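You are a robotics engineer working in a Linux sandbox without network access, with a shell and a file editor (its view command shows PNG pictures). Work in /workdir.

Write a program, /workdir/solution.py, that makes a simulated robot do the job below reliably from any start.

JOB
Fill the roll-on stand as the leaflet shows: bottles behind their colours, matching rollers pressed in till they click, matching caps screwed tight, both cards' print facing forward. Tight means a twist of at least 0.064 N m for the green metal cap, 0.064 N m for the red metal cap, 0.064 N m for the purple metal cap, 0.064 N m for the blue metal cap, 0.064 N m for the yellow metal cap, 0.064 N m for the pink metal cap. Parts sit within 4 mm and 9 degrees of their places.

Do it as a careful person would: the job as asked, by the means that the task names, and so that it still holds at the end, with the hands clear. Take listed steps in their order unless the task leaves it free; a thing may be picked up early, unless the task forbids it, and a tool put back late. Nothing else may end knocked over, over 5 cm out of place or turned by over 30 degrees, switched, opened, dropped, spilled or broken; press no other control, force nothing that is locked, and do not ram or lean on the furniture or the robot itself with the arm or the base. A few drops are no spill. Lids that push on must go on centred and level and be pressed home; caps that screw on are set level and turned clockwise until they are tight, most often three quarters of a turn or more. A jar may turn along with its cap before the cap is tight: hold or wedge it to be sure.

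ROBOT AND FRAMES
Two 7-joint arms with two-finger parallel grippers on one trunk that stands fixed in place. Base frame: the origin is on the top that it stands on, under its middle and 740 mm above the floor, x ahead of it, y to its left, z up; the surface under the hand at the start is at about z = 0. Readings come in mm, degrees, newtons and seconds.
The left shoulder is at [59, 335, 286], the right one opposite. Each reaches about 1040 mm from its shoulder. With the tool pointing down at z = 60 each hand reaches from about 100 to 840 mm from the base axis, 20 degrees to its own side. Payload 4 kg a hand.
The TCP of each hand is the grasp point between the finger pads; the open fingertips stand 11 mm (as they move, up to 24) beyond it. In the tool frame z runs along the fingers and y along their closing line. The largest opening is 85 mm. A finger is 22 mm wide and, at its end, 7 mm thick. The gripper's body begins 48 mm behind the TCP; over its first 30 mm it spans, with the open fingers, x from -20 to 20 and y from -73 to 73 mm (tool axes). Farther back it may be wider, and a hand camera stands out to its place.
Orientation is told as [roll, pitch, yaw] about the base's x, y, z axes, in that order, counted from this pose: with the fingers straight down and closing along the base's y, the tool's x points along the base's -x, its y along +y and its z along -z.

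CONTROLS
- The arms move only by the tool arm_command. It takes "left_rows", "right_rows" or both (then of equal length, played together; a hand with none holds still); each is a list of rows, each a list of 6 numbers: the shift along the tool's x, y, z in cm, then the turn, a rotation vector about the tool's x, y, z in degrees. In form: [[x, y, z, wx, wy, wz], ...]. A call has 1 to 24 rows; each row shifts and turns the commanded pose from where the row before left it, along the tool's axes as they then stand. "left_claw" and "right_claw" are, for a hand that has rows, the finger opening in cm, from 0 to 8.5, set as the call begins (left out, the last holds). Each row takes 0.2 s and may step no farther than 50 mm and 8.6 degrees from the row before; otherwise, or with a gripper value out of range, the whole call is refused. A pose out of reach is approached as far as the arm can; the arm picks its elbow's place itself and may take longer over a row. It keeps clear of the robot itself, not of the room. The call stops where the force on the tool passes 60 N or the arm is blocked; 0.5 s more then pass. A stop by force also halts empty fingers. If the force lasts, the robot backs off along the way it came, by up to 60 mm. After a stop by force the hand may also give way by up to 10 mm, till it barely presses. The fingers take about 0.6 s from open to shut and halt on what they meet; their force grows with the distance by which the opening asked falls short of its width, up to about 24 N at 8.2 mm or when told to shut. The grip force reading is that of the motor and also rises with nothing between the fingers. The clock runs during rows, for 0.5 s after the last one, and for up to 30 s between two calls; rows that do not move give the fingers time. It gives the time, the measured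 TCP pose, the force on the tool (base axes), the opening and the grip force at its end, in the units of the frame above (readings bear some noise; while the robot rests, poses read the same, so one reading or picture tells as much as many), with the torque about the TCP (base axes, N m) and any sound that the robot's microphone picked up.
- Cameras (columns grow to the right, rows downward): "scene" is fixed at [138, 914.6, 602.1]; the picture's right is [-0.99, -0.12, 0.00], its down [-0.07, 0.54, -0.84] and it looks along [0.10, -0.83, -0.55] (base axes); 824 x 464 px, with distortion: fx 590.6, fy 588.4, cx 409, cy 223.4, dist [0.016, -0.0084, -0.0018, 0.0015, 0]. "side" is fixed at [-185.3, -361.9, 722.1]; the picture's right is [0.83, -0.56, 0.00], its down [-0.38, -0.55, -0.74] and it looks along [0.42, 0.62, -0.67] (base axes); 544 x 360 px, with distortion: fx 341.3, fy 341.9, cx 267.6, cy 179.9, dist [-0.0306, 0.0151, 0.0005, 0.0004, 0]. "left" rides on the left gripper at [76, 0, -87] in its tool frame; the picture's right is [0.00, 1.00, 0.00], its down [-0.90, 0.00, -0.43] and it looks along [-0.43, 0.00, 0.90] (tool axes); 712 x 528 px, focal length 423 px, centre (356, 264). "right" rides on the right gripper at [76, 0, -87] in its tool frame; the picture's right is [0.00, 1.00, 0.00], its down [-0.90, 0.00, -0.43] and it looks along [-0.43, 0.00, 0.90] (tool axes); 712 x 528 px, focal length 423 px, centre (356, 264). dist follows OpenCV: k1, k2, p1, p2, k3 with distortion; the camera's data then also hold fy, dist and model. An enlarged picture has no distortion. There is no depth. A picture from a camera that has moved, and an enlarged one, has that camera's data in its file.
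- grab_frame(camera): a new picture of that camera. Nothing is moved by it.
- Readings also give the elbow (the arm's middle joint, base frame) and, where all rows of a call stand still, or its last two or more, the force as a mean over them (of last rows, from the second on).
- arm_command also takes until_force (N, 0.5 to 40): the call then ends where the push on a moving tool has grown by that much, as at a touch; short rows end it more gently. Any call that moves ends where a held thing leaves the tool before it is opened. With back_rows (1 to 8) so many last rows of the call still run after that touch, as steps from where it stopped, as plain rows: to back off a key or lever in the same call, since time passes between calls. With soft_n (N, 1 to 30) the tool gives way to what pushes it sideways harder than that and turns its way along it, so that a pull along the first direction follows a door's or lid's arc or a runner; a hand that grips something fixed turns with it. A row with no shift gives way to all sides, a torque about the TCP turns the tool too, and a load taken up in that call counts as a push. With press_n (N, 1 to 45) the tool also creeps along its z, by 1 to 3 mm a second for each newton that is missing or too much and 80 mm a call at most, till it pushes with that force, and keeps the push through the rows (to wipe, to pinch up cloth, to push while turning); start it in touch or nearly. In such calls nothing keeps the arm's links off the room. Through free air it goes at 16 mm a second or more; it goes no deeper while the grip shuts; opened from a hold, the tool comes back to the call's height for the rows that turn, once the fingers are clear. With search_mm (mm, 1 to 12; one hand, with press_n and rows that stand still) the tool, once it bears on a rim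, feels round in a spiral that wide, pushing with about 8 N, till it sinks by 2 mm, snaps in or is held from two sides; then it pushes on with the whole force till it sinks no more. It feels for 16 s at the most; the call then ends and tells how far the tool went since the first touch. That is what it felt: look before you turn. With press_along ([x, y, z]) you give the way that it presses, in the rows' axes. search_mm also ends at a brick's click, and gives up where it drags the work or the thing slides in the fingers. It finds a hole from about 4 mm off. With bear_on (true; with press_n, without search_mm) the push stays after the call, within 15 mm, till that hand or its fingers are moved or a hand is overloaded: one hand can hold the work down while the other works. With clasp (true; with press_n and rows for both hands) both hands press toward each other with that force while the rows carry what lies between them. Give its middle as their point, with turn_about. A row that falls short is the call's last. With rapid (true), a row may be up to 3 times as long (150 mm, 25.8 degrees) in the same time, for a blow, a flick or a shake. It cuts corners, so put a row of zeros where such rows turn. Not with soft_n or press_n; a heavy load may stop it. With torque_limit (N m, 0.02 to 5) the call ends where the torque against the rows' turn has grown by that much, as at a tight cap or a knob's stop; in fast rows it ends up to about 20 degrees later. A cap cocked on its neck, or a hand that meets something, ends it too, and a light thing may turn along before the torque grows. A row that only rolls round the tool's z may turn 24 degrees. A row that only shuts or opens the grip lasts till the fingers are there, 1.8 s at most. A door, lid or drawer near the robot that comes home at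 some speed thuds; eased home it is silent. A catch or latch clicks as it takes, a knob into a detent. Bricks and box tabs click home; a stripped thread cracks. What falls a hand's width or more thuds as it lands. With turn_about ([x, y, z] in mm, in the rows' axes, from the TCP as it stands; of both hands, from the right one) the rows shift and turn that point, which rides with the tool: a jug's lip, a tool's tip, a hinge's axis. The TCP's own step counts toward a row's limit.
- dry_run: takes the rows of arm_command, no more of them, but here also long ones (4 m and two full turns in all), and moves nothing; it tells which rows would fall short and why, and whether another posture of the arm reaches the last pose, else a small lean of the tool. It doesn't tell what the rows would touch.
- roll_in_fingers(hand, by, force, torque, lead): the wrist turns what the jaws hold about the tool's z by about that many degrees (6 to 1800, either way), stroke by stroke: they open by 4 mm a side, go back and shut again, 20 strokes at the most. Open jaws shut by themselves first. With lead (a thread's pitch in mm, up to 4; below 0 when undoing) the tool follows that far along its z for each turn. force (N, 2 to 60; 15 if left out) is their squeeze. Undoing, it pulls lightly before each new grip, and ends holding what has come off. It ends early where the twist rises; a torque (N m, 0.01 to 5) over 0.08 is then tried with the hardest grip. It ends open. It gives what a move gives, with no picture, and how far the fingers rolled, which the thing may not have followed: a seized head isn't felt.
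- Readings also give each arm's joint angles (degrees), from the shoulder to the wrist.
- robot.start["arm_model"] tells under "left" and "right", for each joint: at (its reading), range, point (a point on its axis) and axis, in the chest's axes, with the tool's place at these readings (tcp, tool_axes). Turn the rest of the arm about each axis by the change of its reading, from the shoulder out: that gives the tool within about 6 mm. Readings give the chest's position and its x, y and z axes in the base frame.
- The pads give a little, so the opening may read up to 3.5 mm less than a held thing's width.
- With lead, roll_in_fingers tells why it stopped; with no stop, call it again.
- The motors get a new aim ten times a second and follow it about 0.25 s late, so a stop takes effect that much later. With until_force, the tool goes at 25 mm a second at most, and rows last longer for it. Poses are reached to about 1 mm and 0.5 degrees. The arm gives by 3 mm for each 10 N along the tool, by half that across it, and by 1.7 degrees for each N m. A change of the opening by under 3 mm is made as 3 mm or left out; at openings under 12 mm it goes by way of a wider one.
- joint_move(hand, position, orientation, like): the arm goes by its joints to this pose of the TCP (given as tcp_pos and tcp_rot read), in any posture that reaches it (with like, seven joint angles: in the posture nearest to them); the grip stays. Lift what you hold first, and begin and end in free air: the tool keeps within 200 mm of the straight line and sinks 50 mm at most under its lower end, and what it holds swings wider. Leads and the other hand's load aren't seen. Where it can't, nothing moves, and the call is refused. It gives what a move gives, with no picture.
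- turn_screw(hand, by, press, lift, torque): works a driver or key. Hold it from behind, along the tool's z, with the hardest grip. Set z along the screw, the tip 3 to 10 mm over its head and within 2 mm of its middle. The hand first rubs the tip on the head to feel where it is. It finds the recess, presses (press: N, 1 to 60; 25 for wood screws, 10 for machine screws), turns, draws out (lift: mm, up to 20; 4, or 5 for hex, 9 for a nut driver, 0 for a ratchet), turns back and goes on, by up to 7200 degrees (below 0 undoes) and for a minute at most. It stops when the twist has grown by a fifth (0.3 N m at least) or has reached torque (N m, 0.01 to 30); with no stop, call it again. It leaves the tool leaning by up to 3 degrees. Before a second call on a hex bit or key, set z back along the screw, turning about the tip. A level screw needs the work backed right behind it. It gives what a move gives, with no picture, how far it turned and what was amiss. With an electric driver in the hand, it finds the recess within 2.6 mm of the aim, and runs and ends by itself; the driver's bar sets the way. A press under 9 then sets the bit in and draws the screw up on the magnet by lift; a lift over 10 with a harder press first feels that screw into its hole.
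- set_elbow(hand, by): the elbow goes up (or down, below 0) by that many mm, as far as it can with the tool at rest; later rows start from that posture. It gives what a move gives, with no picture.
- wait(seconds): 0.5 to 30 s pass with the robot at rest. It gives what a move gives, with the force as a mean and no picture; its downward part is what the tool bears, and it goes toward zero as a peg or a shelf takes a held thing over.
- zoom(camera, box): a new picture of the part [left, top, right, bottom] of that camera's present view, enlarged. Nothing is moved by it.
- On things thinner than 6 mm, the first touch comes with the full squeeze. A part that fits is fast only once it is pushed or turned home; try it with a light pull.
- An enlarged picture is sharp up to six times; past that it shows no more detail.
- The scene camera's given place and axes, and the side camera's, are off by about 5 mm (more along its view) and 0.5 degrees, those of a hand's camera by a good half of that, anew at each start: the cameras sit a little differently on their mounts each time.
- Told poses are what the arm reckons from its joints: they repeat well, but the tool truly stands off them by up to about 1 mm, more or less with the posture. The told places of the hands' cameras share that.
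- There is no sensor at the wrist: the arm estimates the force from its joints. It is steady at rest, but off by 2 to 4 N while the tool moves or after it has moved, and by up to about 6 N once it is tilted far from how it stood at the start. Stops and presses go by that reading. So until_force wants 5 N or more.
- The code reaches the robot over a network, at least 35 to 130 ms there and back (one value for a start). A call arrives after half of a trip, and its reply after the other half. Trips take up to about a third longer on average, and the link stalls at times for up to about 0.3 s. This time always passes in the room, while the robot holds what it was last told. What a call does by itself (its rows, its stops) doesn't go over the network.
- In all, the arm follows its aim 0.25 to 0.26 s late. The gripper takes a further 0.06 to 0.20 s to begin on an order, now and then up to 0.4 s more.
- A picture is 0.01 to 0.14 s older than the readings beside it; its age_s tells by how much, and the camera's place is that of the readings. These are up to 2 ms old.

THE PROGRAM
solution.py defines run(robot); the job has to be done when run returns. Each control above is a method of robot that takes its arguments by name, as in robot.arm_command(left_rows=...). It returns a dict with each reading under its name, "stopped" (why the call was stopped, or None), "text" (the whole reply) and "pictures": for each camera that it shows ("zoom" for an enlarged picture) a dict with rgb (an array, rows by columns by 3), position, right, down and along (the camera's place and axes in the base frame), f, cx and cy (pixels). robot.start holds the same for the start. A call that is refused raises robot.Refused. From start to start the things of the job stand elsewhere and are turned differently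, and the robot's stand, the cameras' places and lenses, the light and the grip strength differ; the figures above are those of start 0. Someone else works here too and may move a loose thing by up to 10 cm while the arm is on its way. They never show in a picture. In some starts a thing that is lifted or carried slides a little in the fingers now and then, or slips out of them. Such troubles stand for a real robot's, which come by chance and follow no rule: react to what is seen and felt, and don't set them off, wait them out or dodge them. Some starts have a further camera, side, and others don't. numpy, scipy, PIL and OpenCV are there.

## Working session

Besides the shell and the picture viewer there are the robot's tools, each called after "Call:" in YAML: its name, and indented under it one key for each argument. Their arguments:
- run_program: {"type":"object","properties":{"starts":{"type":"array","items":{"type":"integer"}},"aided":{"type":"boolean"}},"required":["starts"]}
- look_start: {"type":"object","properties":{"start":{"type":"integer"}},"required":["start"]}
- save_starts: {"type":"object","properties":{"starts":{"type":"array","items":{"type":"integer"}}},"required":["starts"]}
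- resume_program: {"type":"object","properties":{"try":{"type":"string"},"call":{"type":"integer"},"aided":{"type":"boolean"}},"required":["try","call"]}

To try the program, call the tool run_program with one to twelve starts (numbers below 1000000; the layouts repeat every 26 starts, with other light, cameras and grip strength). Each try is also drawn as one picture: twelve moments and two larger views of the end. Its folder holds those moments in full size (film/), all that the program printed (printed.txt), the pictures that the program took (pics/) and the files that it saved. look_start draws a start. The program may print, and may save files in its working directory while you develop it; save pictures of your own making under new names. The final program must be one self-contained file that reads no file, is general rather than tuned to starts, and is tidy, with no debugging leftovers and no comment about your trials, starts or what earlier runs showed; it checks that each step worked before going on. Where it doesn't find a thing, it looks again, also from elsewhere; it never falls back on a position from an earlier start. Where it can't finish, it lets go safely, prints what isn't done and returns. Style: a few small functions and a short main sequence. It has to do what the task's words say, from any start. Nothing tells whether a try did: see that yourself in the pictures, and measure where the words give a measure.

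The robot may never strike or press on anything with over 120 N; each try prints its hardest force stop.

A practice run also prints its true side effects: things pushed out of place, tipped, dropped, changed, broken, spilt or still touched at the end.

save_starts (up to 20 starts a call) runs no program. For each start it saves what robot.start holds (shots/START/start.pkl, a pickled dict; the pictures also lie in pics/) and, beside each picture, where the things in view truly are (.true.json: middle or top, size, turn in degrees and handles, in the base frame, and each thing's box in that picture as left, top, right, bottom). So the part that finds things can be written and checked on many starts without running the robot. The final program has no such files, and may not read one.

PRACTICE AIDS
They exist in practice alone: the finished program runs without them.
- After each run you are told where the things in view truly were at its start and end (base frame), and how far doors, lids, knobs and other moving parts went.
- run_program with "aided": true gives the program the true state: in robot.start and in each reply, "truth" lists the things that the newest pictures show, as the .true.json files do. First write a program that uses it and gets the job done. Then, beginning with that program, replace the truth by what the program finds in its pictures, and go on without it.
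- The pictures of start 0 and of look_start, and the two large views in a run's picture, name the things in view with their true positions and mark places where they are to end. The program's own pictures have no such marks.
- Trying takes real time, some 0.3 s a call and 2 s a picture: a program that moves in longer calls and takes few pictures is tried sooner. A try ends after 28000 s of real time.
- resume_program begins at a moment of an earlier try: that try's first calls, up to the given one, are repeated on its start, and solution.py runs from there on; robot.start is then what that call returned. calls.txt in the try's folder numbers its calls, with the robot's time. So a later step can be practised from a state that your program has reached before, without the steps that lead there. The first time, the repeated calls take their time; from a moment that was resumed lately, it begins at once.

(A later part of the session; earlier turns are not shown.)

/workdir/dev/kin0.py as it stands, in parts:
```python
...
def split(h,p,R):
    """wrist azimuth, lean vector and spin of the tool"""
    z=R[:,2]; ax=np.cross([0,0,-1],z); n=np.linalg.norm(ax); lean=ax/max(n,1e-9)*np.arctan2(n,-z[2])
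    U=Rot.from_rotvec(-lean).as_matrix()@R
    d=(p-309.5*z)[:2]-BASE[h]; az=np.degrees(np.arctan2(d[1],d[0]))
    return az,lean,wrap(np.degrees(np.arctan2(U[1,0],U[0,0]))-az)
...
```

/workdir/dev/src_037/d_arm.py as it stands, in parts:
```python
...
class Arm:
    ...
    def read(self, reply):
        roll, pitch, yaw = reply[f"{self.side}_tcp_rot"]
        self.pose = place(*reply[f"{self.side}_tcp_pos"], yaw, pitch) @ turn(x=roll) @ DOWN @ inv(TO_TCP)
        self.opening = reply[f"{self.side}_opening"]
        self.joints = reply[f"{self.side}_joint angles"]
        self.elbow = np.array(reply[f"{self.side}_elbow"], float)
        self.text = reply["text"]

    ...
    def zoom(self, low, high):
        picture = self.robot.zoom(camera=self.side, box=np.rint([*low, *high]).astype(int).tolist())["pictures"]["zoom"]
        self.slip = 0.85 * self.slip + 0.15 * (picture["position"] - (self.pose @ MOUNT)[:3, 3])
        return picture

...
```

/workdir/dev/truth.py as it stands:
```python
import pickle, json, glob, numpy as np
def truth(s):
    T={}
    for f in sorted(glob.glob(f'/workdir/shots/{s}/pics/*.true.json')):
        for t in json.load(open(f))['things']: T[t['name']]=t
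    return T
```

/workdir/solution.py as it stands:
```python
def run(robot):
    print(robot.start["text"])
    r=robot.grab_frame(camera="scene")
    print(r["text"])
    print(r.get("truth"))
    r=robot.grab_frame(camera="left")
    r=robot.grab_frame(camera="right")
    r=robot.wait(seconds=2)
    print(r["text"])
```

```bash
cd /workdir; cp dev/final_037.py solution.py; head -40 runs/038_start135/printed.txt | cut -c1-400; ls runs/038_start135/pics; grep -o "{'name': '[a-z ]*holder[^}]*}" runs/038_start135/printed.txt; grep -o "'name': '[^']*'" runs/038_start135/printed.txt | tr '\n' ' '
```

```text
time: 1634.5
left_tcp_pos: [459.3, 235.4, 121.5]
left_tcp_rot: [0.0, -5.9, -142.6]
left_contact_force: [-0.6, 0.1, -0.7]
left_moment: [0.07, -0.11, -0.13]
left_opening: 0.0
left_gripper_force: 30.6
left_joint angles: [-6.5, 32.2, -23.8, 104.5, 10.2, 49.7, -58.6]
left_elbow: [280.0, 360.9, 643.0]
right_tcp_pos: [379.7, -143.7, 365.0]
right_tcp_rot: [0.5, 0.1, -149.8]
right_contact_force: [0.5, 1.1, -0.4]
right_moment: [-0.06, 0.14, 0.08]
right_opening: 28.5
right_gripper_force: 0.0
right_joint angles: [49.6, 7.6, 22.6, 88.1, -2.5, 84.8, 3.3]
right_elbow: [102.0, -290.1, 703.1]
left joints allow a turn about the tool's z of: [290.0, -190.0]
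chest position: [0.0, 0.1, 285.8]
chest axes: [[1.0, 0.0, 0.0], [0.0, 1.0, 0.0], [0.0, 0.0, 1.0]]
taken
[{'name': 'roll-on stand', 'centre': [263.0, 122.0, 16.0], 'size': [160.0, 136.0, 32.0], 'yaw': -137.0, 'tilt': 0, 'foot_top_z': [0.0, 32.0]}, {'name': 'green roll-on bottle', 'centre': [316.0, 135.0, 42.0], 'size': [20.0, 20.0, 67.0], 'yaw': -142.0, 'tilt': 0, 'foot_top_z': [8.0, 75.0]}, {'name': 'red roll-on bottle', 'centre': [281.0, 103.0, 42.0], 'size': [20.0, 20.0, 67.0], 'yaw': -142.0, 'til
time: 1637.3
left_tcp_pos: [459.4, 235.1, 121.7]
left_tcp_rot: [0.0, -5.9, -142.6]
left_contact_force: [-0.5, 0.2, -0.6]
left_mean force: [-0.49, 0.16, -0.62]
left_moment: [0.05, -0.12, -0.13]
left_opening: 0.0
left_gripper_force: 32.2
left_joint angles: [-6.5, 32.2, -23.8, 104.5, 10.2, 49.7, -58.6]
left_elbow: [280.0, 360.9, 643.0]
right_tcp_pos: [379.7, -143.7, 365.1]
right_tcp_rot: [0.5, 0.1, -149.8]
right_contact_force: [0.6, 1.1, -0.4]
right_mean force: [0.52, 1.15, -0.37]
right_moment: [-0.06, 0.15, 0.07]
right_opening: 28.5
right_gripper_force: 0.2
right_joint angles: [49.6, 7.5, 22.6, 88.1, -2.5, 84.8, 3.3]
1441_scene.json
1441_scene.png
1442_left.json
1442_left.png
1443_right.json
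1443_right.png
'name': 'roll-on stand' 'name': 'green roll-on bottle' 'name': 'red roll-on bottle' 'name': 'purple roll-on bottle' 'name': 'blue roll-on bottle' 'name': 'yellow roll-on bottle' 'name': 'pink roll-on bottle' 'name': 'header card' 'name': 'price card' 'name': 'green roller insert' 'name': 'red roller insert' 'name': 'purple roller insert' 'name': 'blue roller insert' 'name': 'yellow roller insert' 'name': 'green metal cap' 'name': 'red metal cap' 
```

View /workdir/runs/038_start135/pics/1442_left.png

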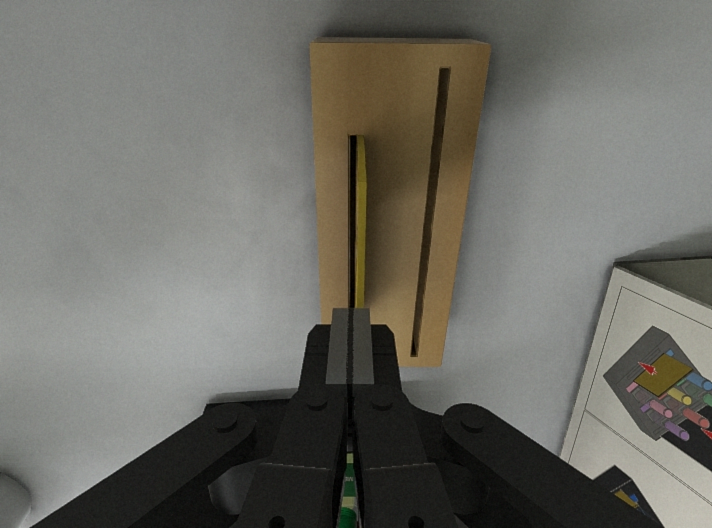

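View /workdir/runs/037_start135/pics/1435_zoom.png

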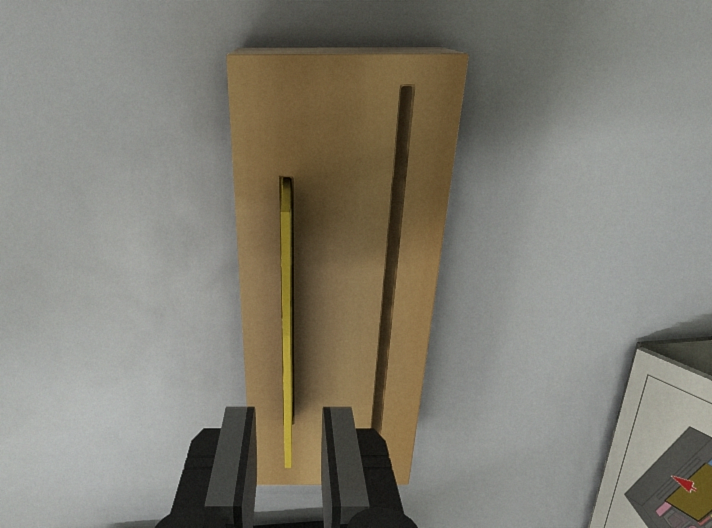

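View /workdir/runs/038_start135/pics/1441_scene.png

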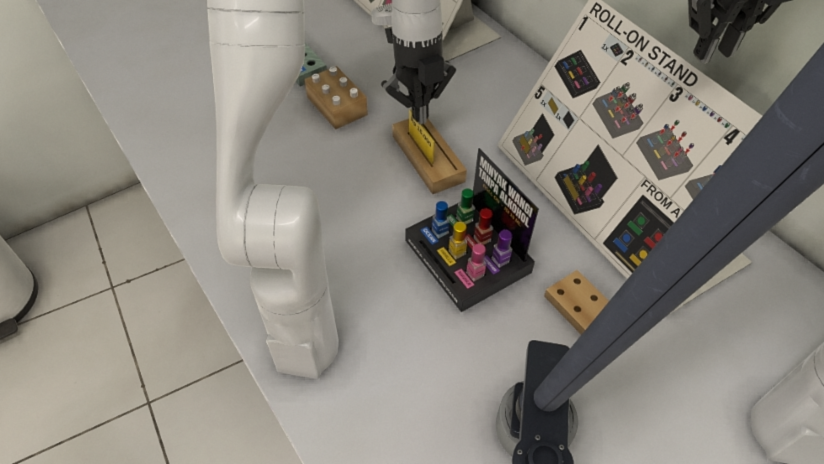

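```bash
cd /workdir; ls runs/*/log.txt | wc -l; cat runs/*/log.txt | grep -o "\['[^]]*\]" | sed 's/[0-9.]\+/N/g' | cut -c1-110 | sort | uniq -c | sort -rn | head -40
```

```text
92
    460 ['fingers rolled: N', 'strokes: N', 'stopped: the twist at the wrist rose to the torque asked for']
    444 ['hardest press of base, trunk or arm so far: N N', 'stops so far: N']
    437 ['heard: snap']
    373 ['fingers rolled: N', 'strokes: N']
     49 ['right hand out of reach, approached as far as the arm can: row N']
     42 ['left hand out of reach, approached as far as the arm can: row N']
     27 ['fingers rolled: N', 'strokes: N', 'stopped: the jaws are shut, and hold nothing']
     16 ['stopped in row N (left hand): the torque grew by the amount asked; the commanded pose is now the measured on
     13 ['right hand out of reach, approached as far as the arm can: row N', 'hardest press of base, trunk or arm so f
     11 ['stopped in row N (right hand): the torque grew by the amount asked; the commanded pose is now the measured o
      9 ['the right upper arm leant on something, up to N N', 'stopped in row N (right hand): the arm was blocked (upp
      4 ['the right upper arm leant on something, up to N N']
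      4 ['heard: snap', 'hardest press of base, trunk or arm so far: N N', 'stops so far: N']
      3 ['left hand out of reach, approached as far as the arm can: row N', 'hardest press of base, trunk or arm so fa
      3 ['heard: thud', 'stopped in row N (right hand): the held thing left the tool; the commanded pose is now the me
      2 ['the right upper arm leant on something, up to N N', 'hardest press of base, trunk or arm so far: N N', 'stop
      1 ['heard: thud', 'stopped in row N (left hand): the held thing left the tool; the commanded pose is now the mea
```

```bash
cd /workdir; grep -n "note(" src/*.py | cut -c1-170; cat build.sh; cat dev/st.py | head -60; ls dev
```

```text
src/d_arm.py:181:        note('rolled', self.text.split("fingers rolled:")[-1].split()[0], "rose to the torque" in self.text)
src/e_cell.py:85:        note('make way', arm.side, wanted, round(room), round(gap(arm.body(), busy)))
src/f_scene.py:86:        note('calibrate', arm.side, x[:9].round(2).tolist(), x[9:].round(1).tolist(), shares.round(2).tolist())
src/f_scene.py:97:            note('locate', thing.name, [(round(float(s), 2), p[:2, 3].round().tolist()) for s, p in found[:3]])
src/f_scene.py:153:        note('check', thing.name, pose[:3, 3], (pose - thing.pose)[:3, 3], rotation_vector(pose @ inv(thing.pose)), round(share, 2))
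src/f_scene.py:183:        note('stand', x, round(np.mean(shares[-3:]), 2))
src/f_scene.py:205:            note('seated', thing.name, (pose - thing.pose)[:3, 3], round(share, 2))
src/g_job.py:108:                        note('plan', thing.name, arm.side, round(cost), width, spare, skew, len(goals), arm.posture(pick), arm.posture(put))
src/g_job.py:110:                    note('no way', thing.name, arm.side, round(cost), bool(onward), arm.posture(pick), arm.posture(put))
src/g_job.py:126:            note('took', thing.name, error[:3, 3], rotation_vector(error), arm.opening)
src/g_job.py:141:        note('in hand', thing.name, (pose - meant)[:3, 3], round(share, 2), true_in_hand(arm, thing, arm.held))
src/g_job.py:166:        note('lowered to', round(arm.pose[2, 3] - hand[2, 3], 1), 'aim', round(arm.aim[2, 3] - hand[2, 3], 1))
src/g_job.py:218:        note('set down', thing.name, thing.pose is not None or 'LOST', arm.opening, arm.pose[:3, 3])
src/h_steps.py:45:                note('pressed', roller.name, clicked, round(height, 1), tilt)
src/h_steps.py:80:            note('stroke', round(cap.turned), push, (arm.pose - arm.aim)[:3, 3], true_turn(arm, cap) if cap.turned > 650 else '')
src/h_steps.py:106:                note('screw', cap.name, arm.side, len(yaws), tilt)
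src/h_steps.py:114:            note('no swing', arm.side, yaws[0])
#!/bin/bash
cd /workdir; cat src/[a-y]_*.py "$@" dev/hooks.py > solution.py; python3 -m py_compile solution.py
from why import *
def at_state(run,state):
    n=int(run.split('start')[1]); lib.refit=refit
    R=Mock(n%26); R.start=pickle.load(open(f'/workdir/runs/{run}/start.pkl','rb')); job=Job(R); R.bind(job)
    st=pickle.load(open(f'/workdir/runs/{run}/{state}.pkl','rb')); names={t.name:t for t in job.things}
    for t in job.things: b,t.local,t.last_seen=st['things'][t.name]; t.base=b and names[b]
    job.mind_neighbours(); job.check=lambda *a:True; job.check_stand=lambda *a:True; job.sits_well=lambda a,t:True
    job.lower=lambda arm,hand,d:(arm.move([hand]),0)[1]; job.look_for=lambda *a:False; job.in_seat=lambda *a:True
    for a in job.arms: a.picture=lambda *a:None; a.straighten()
    return R,job,names
def state_of(run,what,k=0):
    L=open(f'/workdir/runs/{run}/log.txt').read().split('\n'); I=[i for i,l in enumerate(L) if '===== '+what in l]
    return 'state'+L[I[k]+1].split()[-1]
if __name__=='__main__':
  for run,name in (('032_start30','header card'),('032_start42','pink roller'),('032_start47','yellow bottle')):
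    R,job,N=at_state(run,state_of(run,'deliver '+name)); t=N[name]; tell(job,t); print('  seat'); tell(job,t,job.seat(t))
an.py
base0.py
c1.py
c2.py
e1.py
e10.py
e11.py
e12.py
e13.py
e14.py
e15.py
e16.py
e17.py
e18.py
e2.py
e3.py
e31.py
e4.py
e5.py
e6.py
e7.py
e8.py
e9.py
ed.py
ev.py
final_037.py
g1.py
hooks.py
ih.py
k1.py
k2.py
kin0.py
l1.py
l2.py
leaf.pkl
lib.py
lint.py
m0.png
m1.py
m12.png
m18.png
m2.py
m24.png
m3.py
m4.py
m6.png
mc.py
mc2.py
ml.sh
mock.py
mont.py
pv.py
q1.py
r1.py
res.py
runlib.py
s1.py
s2.py
s3.py
scr.py
sec.py
sl.py
src_030
src_032
src_034
src_035
src_036
src_037
st.py
t1.py
t2.py
t3.py
t4.py
t5.py
t6.py
t7.py
t8.py
truth.py
v.png
v1.py
v2.png
vis0.py
w2.py
w3.py
w4.py
w5.py
w6.py
w7.py
w8.py
w9.py
why.py
x0.py
```

```bash
cd /workdir; grep -n -B7 -A2 "left the tool" runs/*/log.txt | cut -c1-190 | sed 's/J\[[^]]*\]//; s#runs/##; s#/log.txt##'; echo; grep -c LOST runs/*/log.txt | grep -v ':0'; grep -n LOST runs/*/log.txt | cut -c1-200
```

```text
030_start13-724-[660.2] arm_c r n3 p[294.   91.9  39.3] r[ -0.  35. 137.] F-0.9 w26.0  {'until_force': 10} 
030_start13-725-[661.5] arm_c r n2 p[294.3  92.2  27.6] r[  0.  35. 138.] F-2.2 w26.0  {'until_force': 10} 
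030_start13-726-[663.0] arm_c r n2 p[294.3  92.2  27.6] r[  0.  35. 138.] F-2.2 w14.0  {'right_claw': 0.0} 
030_start13-727-   # took yellow roller [-0.2  0.1 -0.1] [0.1 0.3 0.1] 14.0
030_start13-728-[664.0] arm_c r n2 p[293.9  92.8  73.2] r[ -0.  35. 137.] F-1.0 w14.0   
030_start13-729-[664.0] dry_r r every row is in reach
030_start13-730-[669.7] arm_c r n24 p[245.9 194.4 137.7] r[ 39. -13. -55.] F-2.2 w14.0   
030_start13:731:[671.0] arm_c r n13 p[239.8 208.5 136.8] r[ 38. -24. -37.] F-1.4 w0.0   ['heard: thud', 'stopped in row 3 (right hand): the 
030_start13-732-   # LOST yellow roller 0.0 [254.8 215.5 119.5]
030_start13-733-[672.6] arm_c r n3 p[239.8 208.5 136.7] r[ 38. -24. -37.] F-1.3 w22.1  {'right_claw': 2.1399999999999997} 
--
030_start17-506-[424.2] arm_c r n2 p[ 331.9 -749.4   26.9] r[ -0.  35. 179.] F-0.6 w26.1  {'until_force': 10} 
030_start17-507-[425.2] arm_c r n2 p[ 332.1 -750.8   26.8] r[  0.  35. 179.] F-1.8 w26.1   
030_start17-508-[426.3] arm_c r n2 p[ 331.8 -750.    27.4] r[  0.  35. 180.] F-2.6 w26.1   
030_start17-509-[427.5] arm_c r n2 p[ 331.9 -750.    27.4] r[  0.  35. 180.] F-2.5 w12.5  {'right_claw': 0.0} 
030_start17-510-   # took green roller [-0.1 -0.1  0.3] [ 0.2 -0.3  0.1] 12.5
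030_start17-511-[428.5] arm_c r n2 p[ 332.3 -749.4   72.8] r[ -0.  35. 179.] F-0.8 w12.5   
030_start17-512-[428.5] dry_r r every row is in reach
030_start17:513:[430.4] arm_c r n24 p[ 331.2 -698.7  140.8] r[-11.  30. 168.] F-1.6 w0.0   ['heard: thud', 'stopped in row 5 (right hand): t
030_start17-514-   # LOST green roller 0.0 [ 343.6 -696.8  120.3]
030_start17-515-[432.0] arm_c r n3 p[ 331.2 -698.7  140.7] r[-11.  30. 168.] F-1.9 w22.0  {'right_claw': 2.1399999999999997} 
--
030_start19-737-[695.0] arm_c l n3 p[348.9  12.6  39.3] r[ 0. 35. 45.] F0.4 w26.8  {'until_force': 10} 
030_start19-738-[696.3] arm_c l n2 p[348.5  11.6  27.4] r[ 0. 35. 45.] F-0.2 w26.8  {'until_force': 10} 
030_start19-739-[697.4] arm_c l n2 p[348.9  12.4  27.5] r[ 0. 35. 45.] F-0.9 w26.8   
030_start19-740-[698.9] arm_c l n2 p[348.9  12.4  27.4] r[ 0. 35. 45.] F-0.9 w12.3  {'left_claw': 0.0} 
030_start19-741-   # took pink roller [0.2 0.2 0.5] [-0.   0.1  0.1] 12.3
030_start19-742-[700.0] arm_c l n2 p[348.3  12.7  72.4] r[-0. 35. 45.] F0.0 w12.3   
030_start19-743-[700.0] dry_r l every row is in reach
030_start19:744:[703.8] arm_c l n24 p[291.6  89.5 136.4] r[ 45.   0. 134.] F0.5 w0.0   ['heard: thud', 'stopped in row 14 (left hand): the h
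030_start19-745-   # LOST pink roller 0.0 [279.4  77.6 119.5]
030_start19-746-[705.2] arm_c l n3 p[291.7  89.5 136.6] r[ 45.   0. 134.] F1.1 w22.0  {'left_claw': 2.1399999999999997} 
--
031_start10-204-   # check green roller [ 393.3 -630.3    6.3] [ 0.3 -0.1  0.1] [ 0.  -0.   0.6] 1.0
031_start10-205-[161.0] arm_c r n3 p[ 393.1 -628.6   37.3] r[ 0.  0. 96.] F1.0 w26.0  {'until_force': 10} 
031_start10-206-[162.3] arm_c r n2 p[ 393.1 -628.6   25.4] r[ 0.  0. 96.] F0.8 w26.0  {'until_force': 10} 
031_start10-207-[163.6] arm_c r n2 p[ 393.1 -628.6   25.5] r[ 0.  0. 96.] F1.0 w12.4  {'right_claw': 0.0} 
031_start10-208-   # took green roller [-0.3 -0.   0.1] [ 0.1 -0.   0.1] 12.4
031_start10-209-[164.6] arm_c r n2 p[ 393.2 -627.4   70.5] r[ 0. -0. 96.] F0.0 w12.4   
031_start10-210-[164.6] dry_r r every row is in reach
031_start10:211:[167.3] arm_c r n13 p[ 411.6 -793.   135.5] r[-0. -0. 45.] F-0.1 w0.0   ['heard: thud', 'stopped in row 10 (right hand): the
031_start10-212-   # set down green roller LOST 0.0 [ 411.7 -793.   111.5]
031_start10-213-[169.6] arm_c r n3 p[ 411.6 -792.9  135.5] r[-0. -0. 45.] F0.3 w22.0  {'right_claw': 2.1399999999999997} 

runs/030_start11/log.txt:1
runs/030_start13/log.txt:1
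runs/030_start14/log.txt:2
runs/030_start17/log.txt:1
runs/030_start19/log.txt:1
runs/031_start10/log.txt:1
runs/030_start11/log.txt:839:   # LOST blue roller 12.4 [285.7 291.9  85.9]
runs/030_start13/log.txt:732:   # LOST yellow roller 0.0 [254.8 215.5 119.5]
runs/030_start14/log.txt:801:   # LOST blue roller 11.9 [215.  161.   87.7]
runs/030_start14/log.txt:1210:   # LOST pink roller 12.4 [232.3  69.4  88.3]
runs/030_start17/log.txt:514:   # LOST green roller 0.0 [ 343.6 -696.8  120.3]
runs/030_start19/log.txt:745:   # LOST pink roller 0.0 [279.4  77.6 119.5]
runs/031_start10/log.txt:212:   # set down green roller LOST 0.0 [ 411.7 -793.   111.5]
```

```bash
cd /workdir; python3 - <<'E'
import glob,re
import numpy as np
for f in sorted(glob.glob('runs/03[1-6]_*/log.txt')):
    L=open(f).read().split('\n'); step=''; out=[]
    for l in L:
        if '=====' in l: step=l.split('===== ')[1]
        m=re.search(r'in hand (\w+ \w+) \[\s*(\S+)\s+(\S+)\s+(\S+)\s*\] (\S+)',l)
        if m and abs(float(m[4]))>1.5: out.append(f'{m[1]} slid {m[4]} ({m[5]})')
        m=re.search(r'lowered to (\S+) aim (\S+)',l)
        if m and 'card' in step and abs(float(m[1]))>1.6: out.append(f'{step}: {m[1]}')
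        if 'left the tool' in l: out.append(step+' OUT')
    if out: print(f.split('/')[1],out)
E
```

```text
031_start10 ['deliver green roller OUT']
031_start17 ['red bottle slid 5.3 (0.58)']
031_start23 ['green bottle slid -1.7 (0.71)']
031_start24 ['green bottle slid -4.3 (0.75)', 'red cap slid 2.6 (0.62)']
032_start29 ['yellow bottle slid 3.5 (1.0)']
032_start30 ['green bottle slid -1.9 (0.67)', 'purple bottle slid -1.6 (0.67)', 'deliver header card: 27.0', 'deliver header card: 27.0', 'deliver header card: 27.1']
032_start35 ['pink bottle slid 2. (0.54)']
032_start36 ['yellow bottle slid -2.3 (0.12)', 'yellow bottle slid -5.5 (0.29)']
032_start42 ['purple bottle slid -6.5 (0.62)', 'yellow bottle slid 1.9 (0.96)']
032_start43 ['green bottle slid -2.3 (1.0)', 'blue bottle slid -2.1 (1.0)', 'pink bottle slid 2.7 (0.5)']
032_start49 ['blue bottle slid -2.7 (0.75)', 'blue cap slid 1.6 (1.0)']
033_start52 ['green bottle slid 2.2 (0.58)']
033_start53 ['purple bottle slid 2.9 (0.58)']
033_start54 ['yellow bottle slid 2.9 (0.88)', 'purple bottle slid 2.5 (1.0)', 'green bottle slid 4.8 (0.79)', 'pink bottle slid 4.7 (0.67)', 'red bottle slid 4. (0.88)']
033_start60 ['purple cap slid -1.9 (0.42)']
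033_start64 ['green bottle slid -2. (0.54)']
033_start65 ['yellow bottle slid 4.9 (0.54)', 'green bottle slid 4.3 (0.54)', 'pink bottle slid 3. (0.46)', 'deliver header card: 21.8']
033_start66 ['yellow bottle slid -2.8 (0.92)']
033_start73 ['purple bottle slid -11.7 (0.71)', 'deliver header card: 23.2']
034_start67 ['blue roller slid -3. (0.83)', 'deliver header card: 23.6', 'deliver header card: 23.5']
034_start70 ['pink bottle slid 3.1 (1.0)', 'pink cap slid 1.8 (0.5)']
034_start71 ['pink bottle slid -6.5 (0.62)', 'blue bottle slid -4.3 (0.75)']
034_start72 ['green bottle slid 3.3 (1.0)', 'red bottle slid -4.1 (0.5)', 'deliver price card: 3.4']
034_start74 ['pink bottle slid 5.8 (0.58)', 'deliver header card: 23.5', 'deliver header card: 23.7', 'deliver header card: 23.6', 'deliver header card: 23.7', 'deliver header card: 23.8', 'deliver header card: 23.5', 'deliver header card: 23.7', 'deliver header card: 23.4', 'deliver header card: 23.8', 'deliver header card: 23.6', 'deliver header card: 23.5', 'deliver header card: 23.5', 'deliver header card: 23.6', 'deliver header card: 23.6', 'deliver header card: 23.6', 'deliver header card: 23.5', 'deliver header card: 26.9', 'deliver header card: 26.8', 'deliver header card: 26.9']
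034_start77 ['green bottle slid -1.6 (0.75)', 'deliver price card: 23.5', 'deliver price card: 24.2']
034_start90 ['blue bottle slid 2.1 (0.67)', 'green cap slid -1.6 (0.54)']
034_start99 ['pink bottle slid 5. (0.42)', 'deliver header card: 22.6']
035_start101 ['pink bottle slid -2.1 (0.67)', 'blue bottle slid -1.6 (0.67)']
035_start102 ['yellow bottle slid -2.1 (0.79)', 'purple bottle slid -2.7 (0.5)']
035_start103 ['yellow bottle slid 2.5 (0.58)', 'green bottle slid -9.8 (0.67)', 'deliver header card: 5.8']
035_start104 ['yellow bottle slid 2. (1.0)', 'deliver header card: 23.2']
035_start105 ['yellow bottle slid -2.2 (0.75)']
035_start106 ['yellow bottle slid -6. (0.5)', 'yellow bottle slid 1.8 (0.58)', 'pink bottle slid -2.7 (0.75)']
035_start109 ['green bottle slid 1.6 (1.0)']
035_start110 ['green bottle slid -1.6 (0.67)']
035_start111 ['blue bottle slid 3.5 (1.0)', 'green bottle slid 2.4 (1.0)', 'pink bottle slid 4.2 (1.0)']
036_start113 ['pink bottle slid 3.5 (0.58)', 'green bottle slid -2.2 (0.67)', 'yellow bottle slid -4.6 (1.0)', 'purple bottle slid 2.1 (0.58)']
036_start114 ['yellow bottle slid -4.6 (0.5)']
036_start116 ['blue bottle slid 1.9 (0.62)']
036_start117 ['yellow bottle slid 4.6 (0.54)', 'pink cap slid 1.7 (0.5)']
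036_start118 ['yellow bottle slid -1.8 (0.83)', 'purple bottle slid -1.8 (0.62)', 'pink bottle slid -2. (0.71)', 'blue cap slid 3.3 (0.62)']
036_start121 ['red bottle slid 3.4 (0.54)', 'pink bottle slid 5.4 (0.54)']
036_start122 ['pink bottle slid 2.5 (1.0)']
```

```bash
cd /workdir; python3 dev/sec.py 036_start112 'deliver price card' 60 full 2>&1 | cut -c1-210 | head -60; cat dev/sec.py
```

```text
[1508.6] # ===== deliver price card
 [1511.7] arm_c r n11 p[408.1 177.4 164.6] r[ -0.   0. -80.] F-1.0 w10.8 J[ 61.  49.  13.  58. -11.  74.  51.]
[1511.7] # check card holder [479.2 202.6  -0.3] [ 0.   0.1 -0.1] [0.  0.  0.1] 1.0
 [1515.4] arm_c r n9 p[463.1 209.5 120.4] r[   0.   13. -132.] F-2.1 w15.8 J[ 66.  51.  26.  67. -24.  54.   9.] {'right_claw': 1.6}
[1515.4] # plan price card right 57 2 14 0 1 [ 53.8 604.3  51.9   9.7  -8.7  -5.6] [ 64.1 480.7  55.6   9.7   8.7  67.8]
[1515.4] # check card holder [479.6 202.6  -0.3] [ 0.4  0.  -0.2] [0.  0.  0.1] 0.9
 [1517.9] arm_c r n3 p[462.6 210.2  87.2] r[   0.   13. -132.] F0.0 w15.8 J[ 66.  53.  25.  69. -25.  50.  10.] {'until_force': 10}
 [1519.2] arm_c r n2 p[463.5 210.   75. ] r[   0.   13. -131.] F-1.0 w15.8 J[ 65.  54.  24.  69. -25.  48.  11.] {'until_force': 10}
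 [1520.6] arm_c r n2 p[463.4 209.9  74.9] r[   0.   13. -131.] F-1.1 w2.5 J[ 65.  54.  24.  69. -25.  48.  11.] {'right_claw': 0.0}
[1520.6] # took price card [-0.2 -0.  -0.3] [-0.1  0.   0.3] 2.5
 [1521.6] arm_c r n2 p[464.3 209.6 120.6] r[   0.   13. -131.] F-1.6 w2.5 J[ 65.  51.  25.  67. -23.  54.   9.]
 [1526.4] arm_c r n19 p[223.2 155.1 178.9] r[ -0.  13. -48.] F-1.0 w2.5 J[ 66.  31.   4.  91. -17.  55.  78.]
[1526.4] # stand [-0.9  0.3 -0.1  0.1] 1.0
 [1529.9] arm_c r n3 p[222.5 154.9 116.8] r[  0.  13. -48.] F-0.7 w2.5 J[ 66.  36.   3.  96. -19.  45.  81.] {'until_force': 10}
[1529.9] # stand [-0.1 -0.1 -0.1 -0. ] 0.92
 [1531.3] arm_c r n2 p[222.8 154.3 107.3] r[  0.  13. -48.] F-1.1 w2.5 J[ 66.  37.   2.  96. -20.  44.  82.] {'until_force': 10}
 [1532.1] arm_c r n1 p[223.4 154.8 101.4] r[  0.  13. -48.] F-0.6 w2.5 J[ 66.  37.   2.  97. -20.  43.  82.]
 [1532.9] arm_c r n1 p[222.7 154.6  99.5] r[  0.  13. -48.] F0.0 w2.5 J[ 66.  37.   2.  97. -20.  43.  82.]
 [1533.8] arm_c r n1 p[222.7 154.7  98.4] r[  0.  13. -48.] F-0.3 w2.5 J[ 66.  37.   2.  97. -20.  42.  82.]
 [1534.6] arm_c r n1 p[222.8 154.7  94.6] r[  0.  13. -48.] F-0.5 w2.5 J[ 65.  38.   2.  97. -20.  42.  82.]
 [1535.4] arm_c r n1 p[222.8 155.   91.7] r[  0.  13. -48.] F-0.5 w2.5 J[ 65.  38.   2.  97. -20.  42.  82.]
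 [1536.2] arm_c r n1 p[222.7 155.1  88.1] r[  0.  13. -48.] F-0.4 w2.5 J[ 65.  38.   2.  97. -20.  41.  83.]
 [1537.0] arm_c r n1 p[223.  154.9  84.5] r[  0.  13. -48.] F-0.2 w2.5 J[ 65.  39.   2.  98. -20.  41.  83.]
 [1537.8] arm_c r n1 p[222.8 155.   81. ] r[  0.  13. -48.] F0.5 w2.5 J[ 65.  39.   1.  98. -20.  40.  83.]
 [1538.6] arm_c r n1 p[222.6 155.2  78.5] r[  0.  13. -48.] F0.1 w2.5 J[ 65.  39.   1.  98. -20.  40.  83.]
 [1539.4] arm_c r n1 p[222.7 155.2  78.1] r[  0.  13. -48.] F3.3 w2.5 J[ 65.  40.   1.  98. -20.  40.  83.]
 [1540.2] arm_c r n1 p[222.8 155.3  78.1] r[  0.  13. -48.] F7.3 w2.5 J[ 65.  40.   1.  98. -20.  40.  83.]
[1540.2] # lowered to -0.7 aim -4.5
 [1541.4] arm_c r n3 p[222.9 155.3  78. ] r[  0.  13. -48.] F-1.0 w10.8 J[ 65.  40.   1.  98. -20.  40.  83.] {'right_claw': 1.1}
 [1542.4] arm_c r n2 p[222.5 155.1 123.6] r[  0.  13. -48.] F-0.8 w10.8 J[ 66.  35.   3.  96. -19.  46.  81.]
 [1544.9] arm_c r n9 p[225.8  11.6 323.3] r[  0.   0. -48.] F-2.6 w10.8 J[69. 10.  7. 93. -1. 77. 70.]
 [1546.5] arm_c l n4 p[-69.1 687.7 363.9] r[ -0.  -0. -94.] F1.2 w22.0 J[-86.   9.  29.  87.  -4.  85.  29.]
 [1548.3] arm_c r n5 p[174.9  75.5 309.1] r[ -0.  -0. -20.] F-1.3 w10.8 J[76. 16.  3. 87. -1. 77. 87.]
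import sys,re
run,what=sys.argv[1],sys.argv[2]; mx=int(sys.argv[3]) if len(sys.argv)>3 else 40; full=len(sys.argv)>4
on=False; n=0; last=''; t=''
for l in open(f'/workdir/runs/{run}/log.txt'):
    if '=====' in l: on=what in l
    if l[0]=='[': t=l.split()[0]
    if on and (l.startswith('   #') or 'heard' in l or 'left the' in l or 'fall short' in l or (full and 'zoom' not in l and 'in reach' not in l)) and '# call' not in l:
        l=l.strip()[:230 if full else 150]
        if l!=last: print(t if l[0]=='#' else '',l); n+=1
        last=l
        if n>=mx: break
```

```bash
cd /workdir; cat dev/lib.py | head -30; cat runs/036_start112/pics/$(ls runs/036_start112/pics | sort -n | grep json | tail -1); python3 - <<'E'
import glob,cv2,numpy as np,os
ims=[]
for d in sorted(glob.glob('runs/036_*')):
    fs=sorted(glob.glob(d+'/pics/*zoom.png'),key=lambda f:int(os.path.basename(f).split('_')[0]))
    im=cv2.imread(fs[-1]); ims.append(cv2.resize(im,(356,264)))
cv2.imwrite('/tmp/m.png',np.vstack([np.hstack(ims[i:i+4]) for i in (0,4,8)]))
E
```

```text
import json,glob,sys,os
def note(*a): pass
sys.path.insert(0,'/workdir/dev')
for _f in sorted(glob.glob('/workdir/src/[a-y]_*.py')): exec(compile(open(_f).read(),_f,'exec'))
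from truth import truth
np.set_printoptions(precision=1, suppress=True, linewidth=200)
def pic(f):
    j=json.load(open(f[:-4]+'.json')); p=dict(j)
    for k in('position','right','down','along'): p[k]=np.array(j[k],float)
    p['rgb']=cv2.imread(f)[:,:,::-1].copy(); return p
def view(f,cam=None):
    p=pic(f); v=View(cam or Camera('x',p),p); v.rgb=p['rgb']; v.name=f; return v
def tri(obs):
    A=np.zeros((3,3));b=np.zeros(3)
    for v,px in obs:
        d=v.pose[:3,:3]@np.r_[(np.array(px)-v.centre)/v.f,1]; d/=norm(d); M=np.eye(3)-np.outer(d,d); A+=M;b+=M@v.pose[:3,3]
    X=np.linalg.solve(A,b); return X,[norm(v.project(X)-px).round(1) for v,px in obs]
{"position": [103.0, 101.2, 395.5], "right": [0.3377, 0.9412, -0.0018], "down": [0.8498, -0.3041, 0.4306], "along": [0.4047, -0.147, -0.9025], "f": 618.4, "cx": 191.3, "cy": 368.6, "age_s": 0.038}
```

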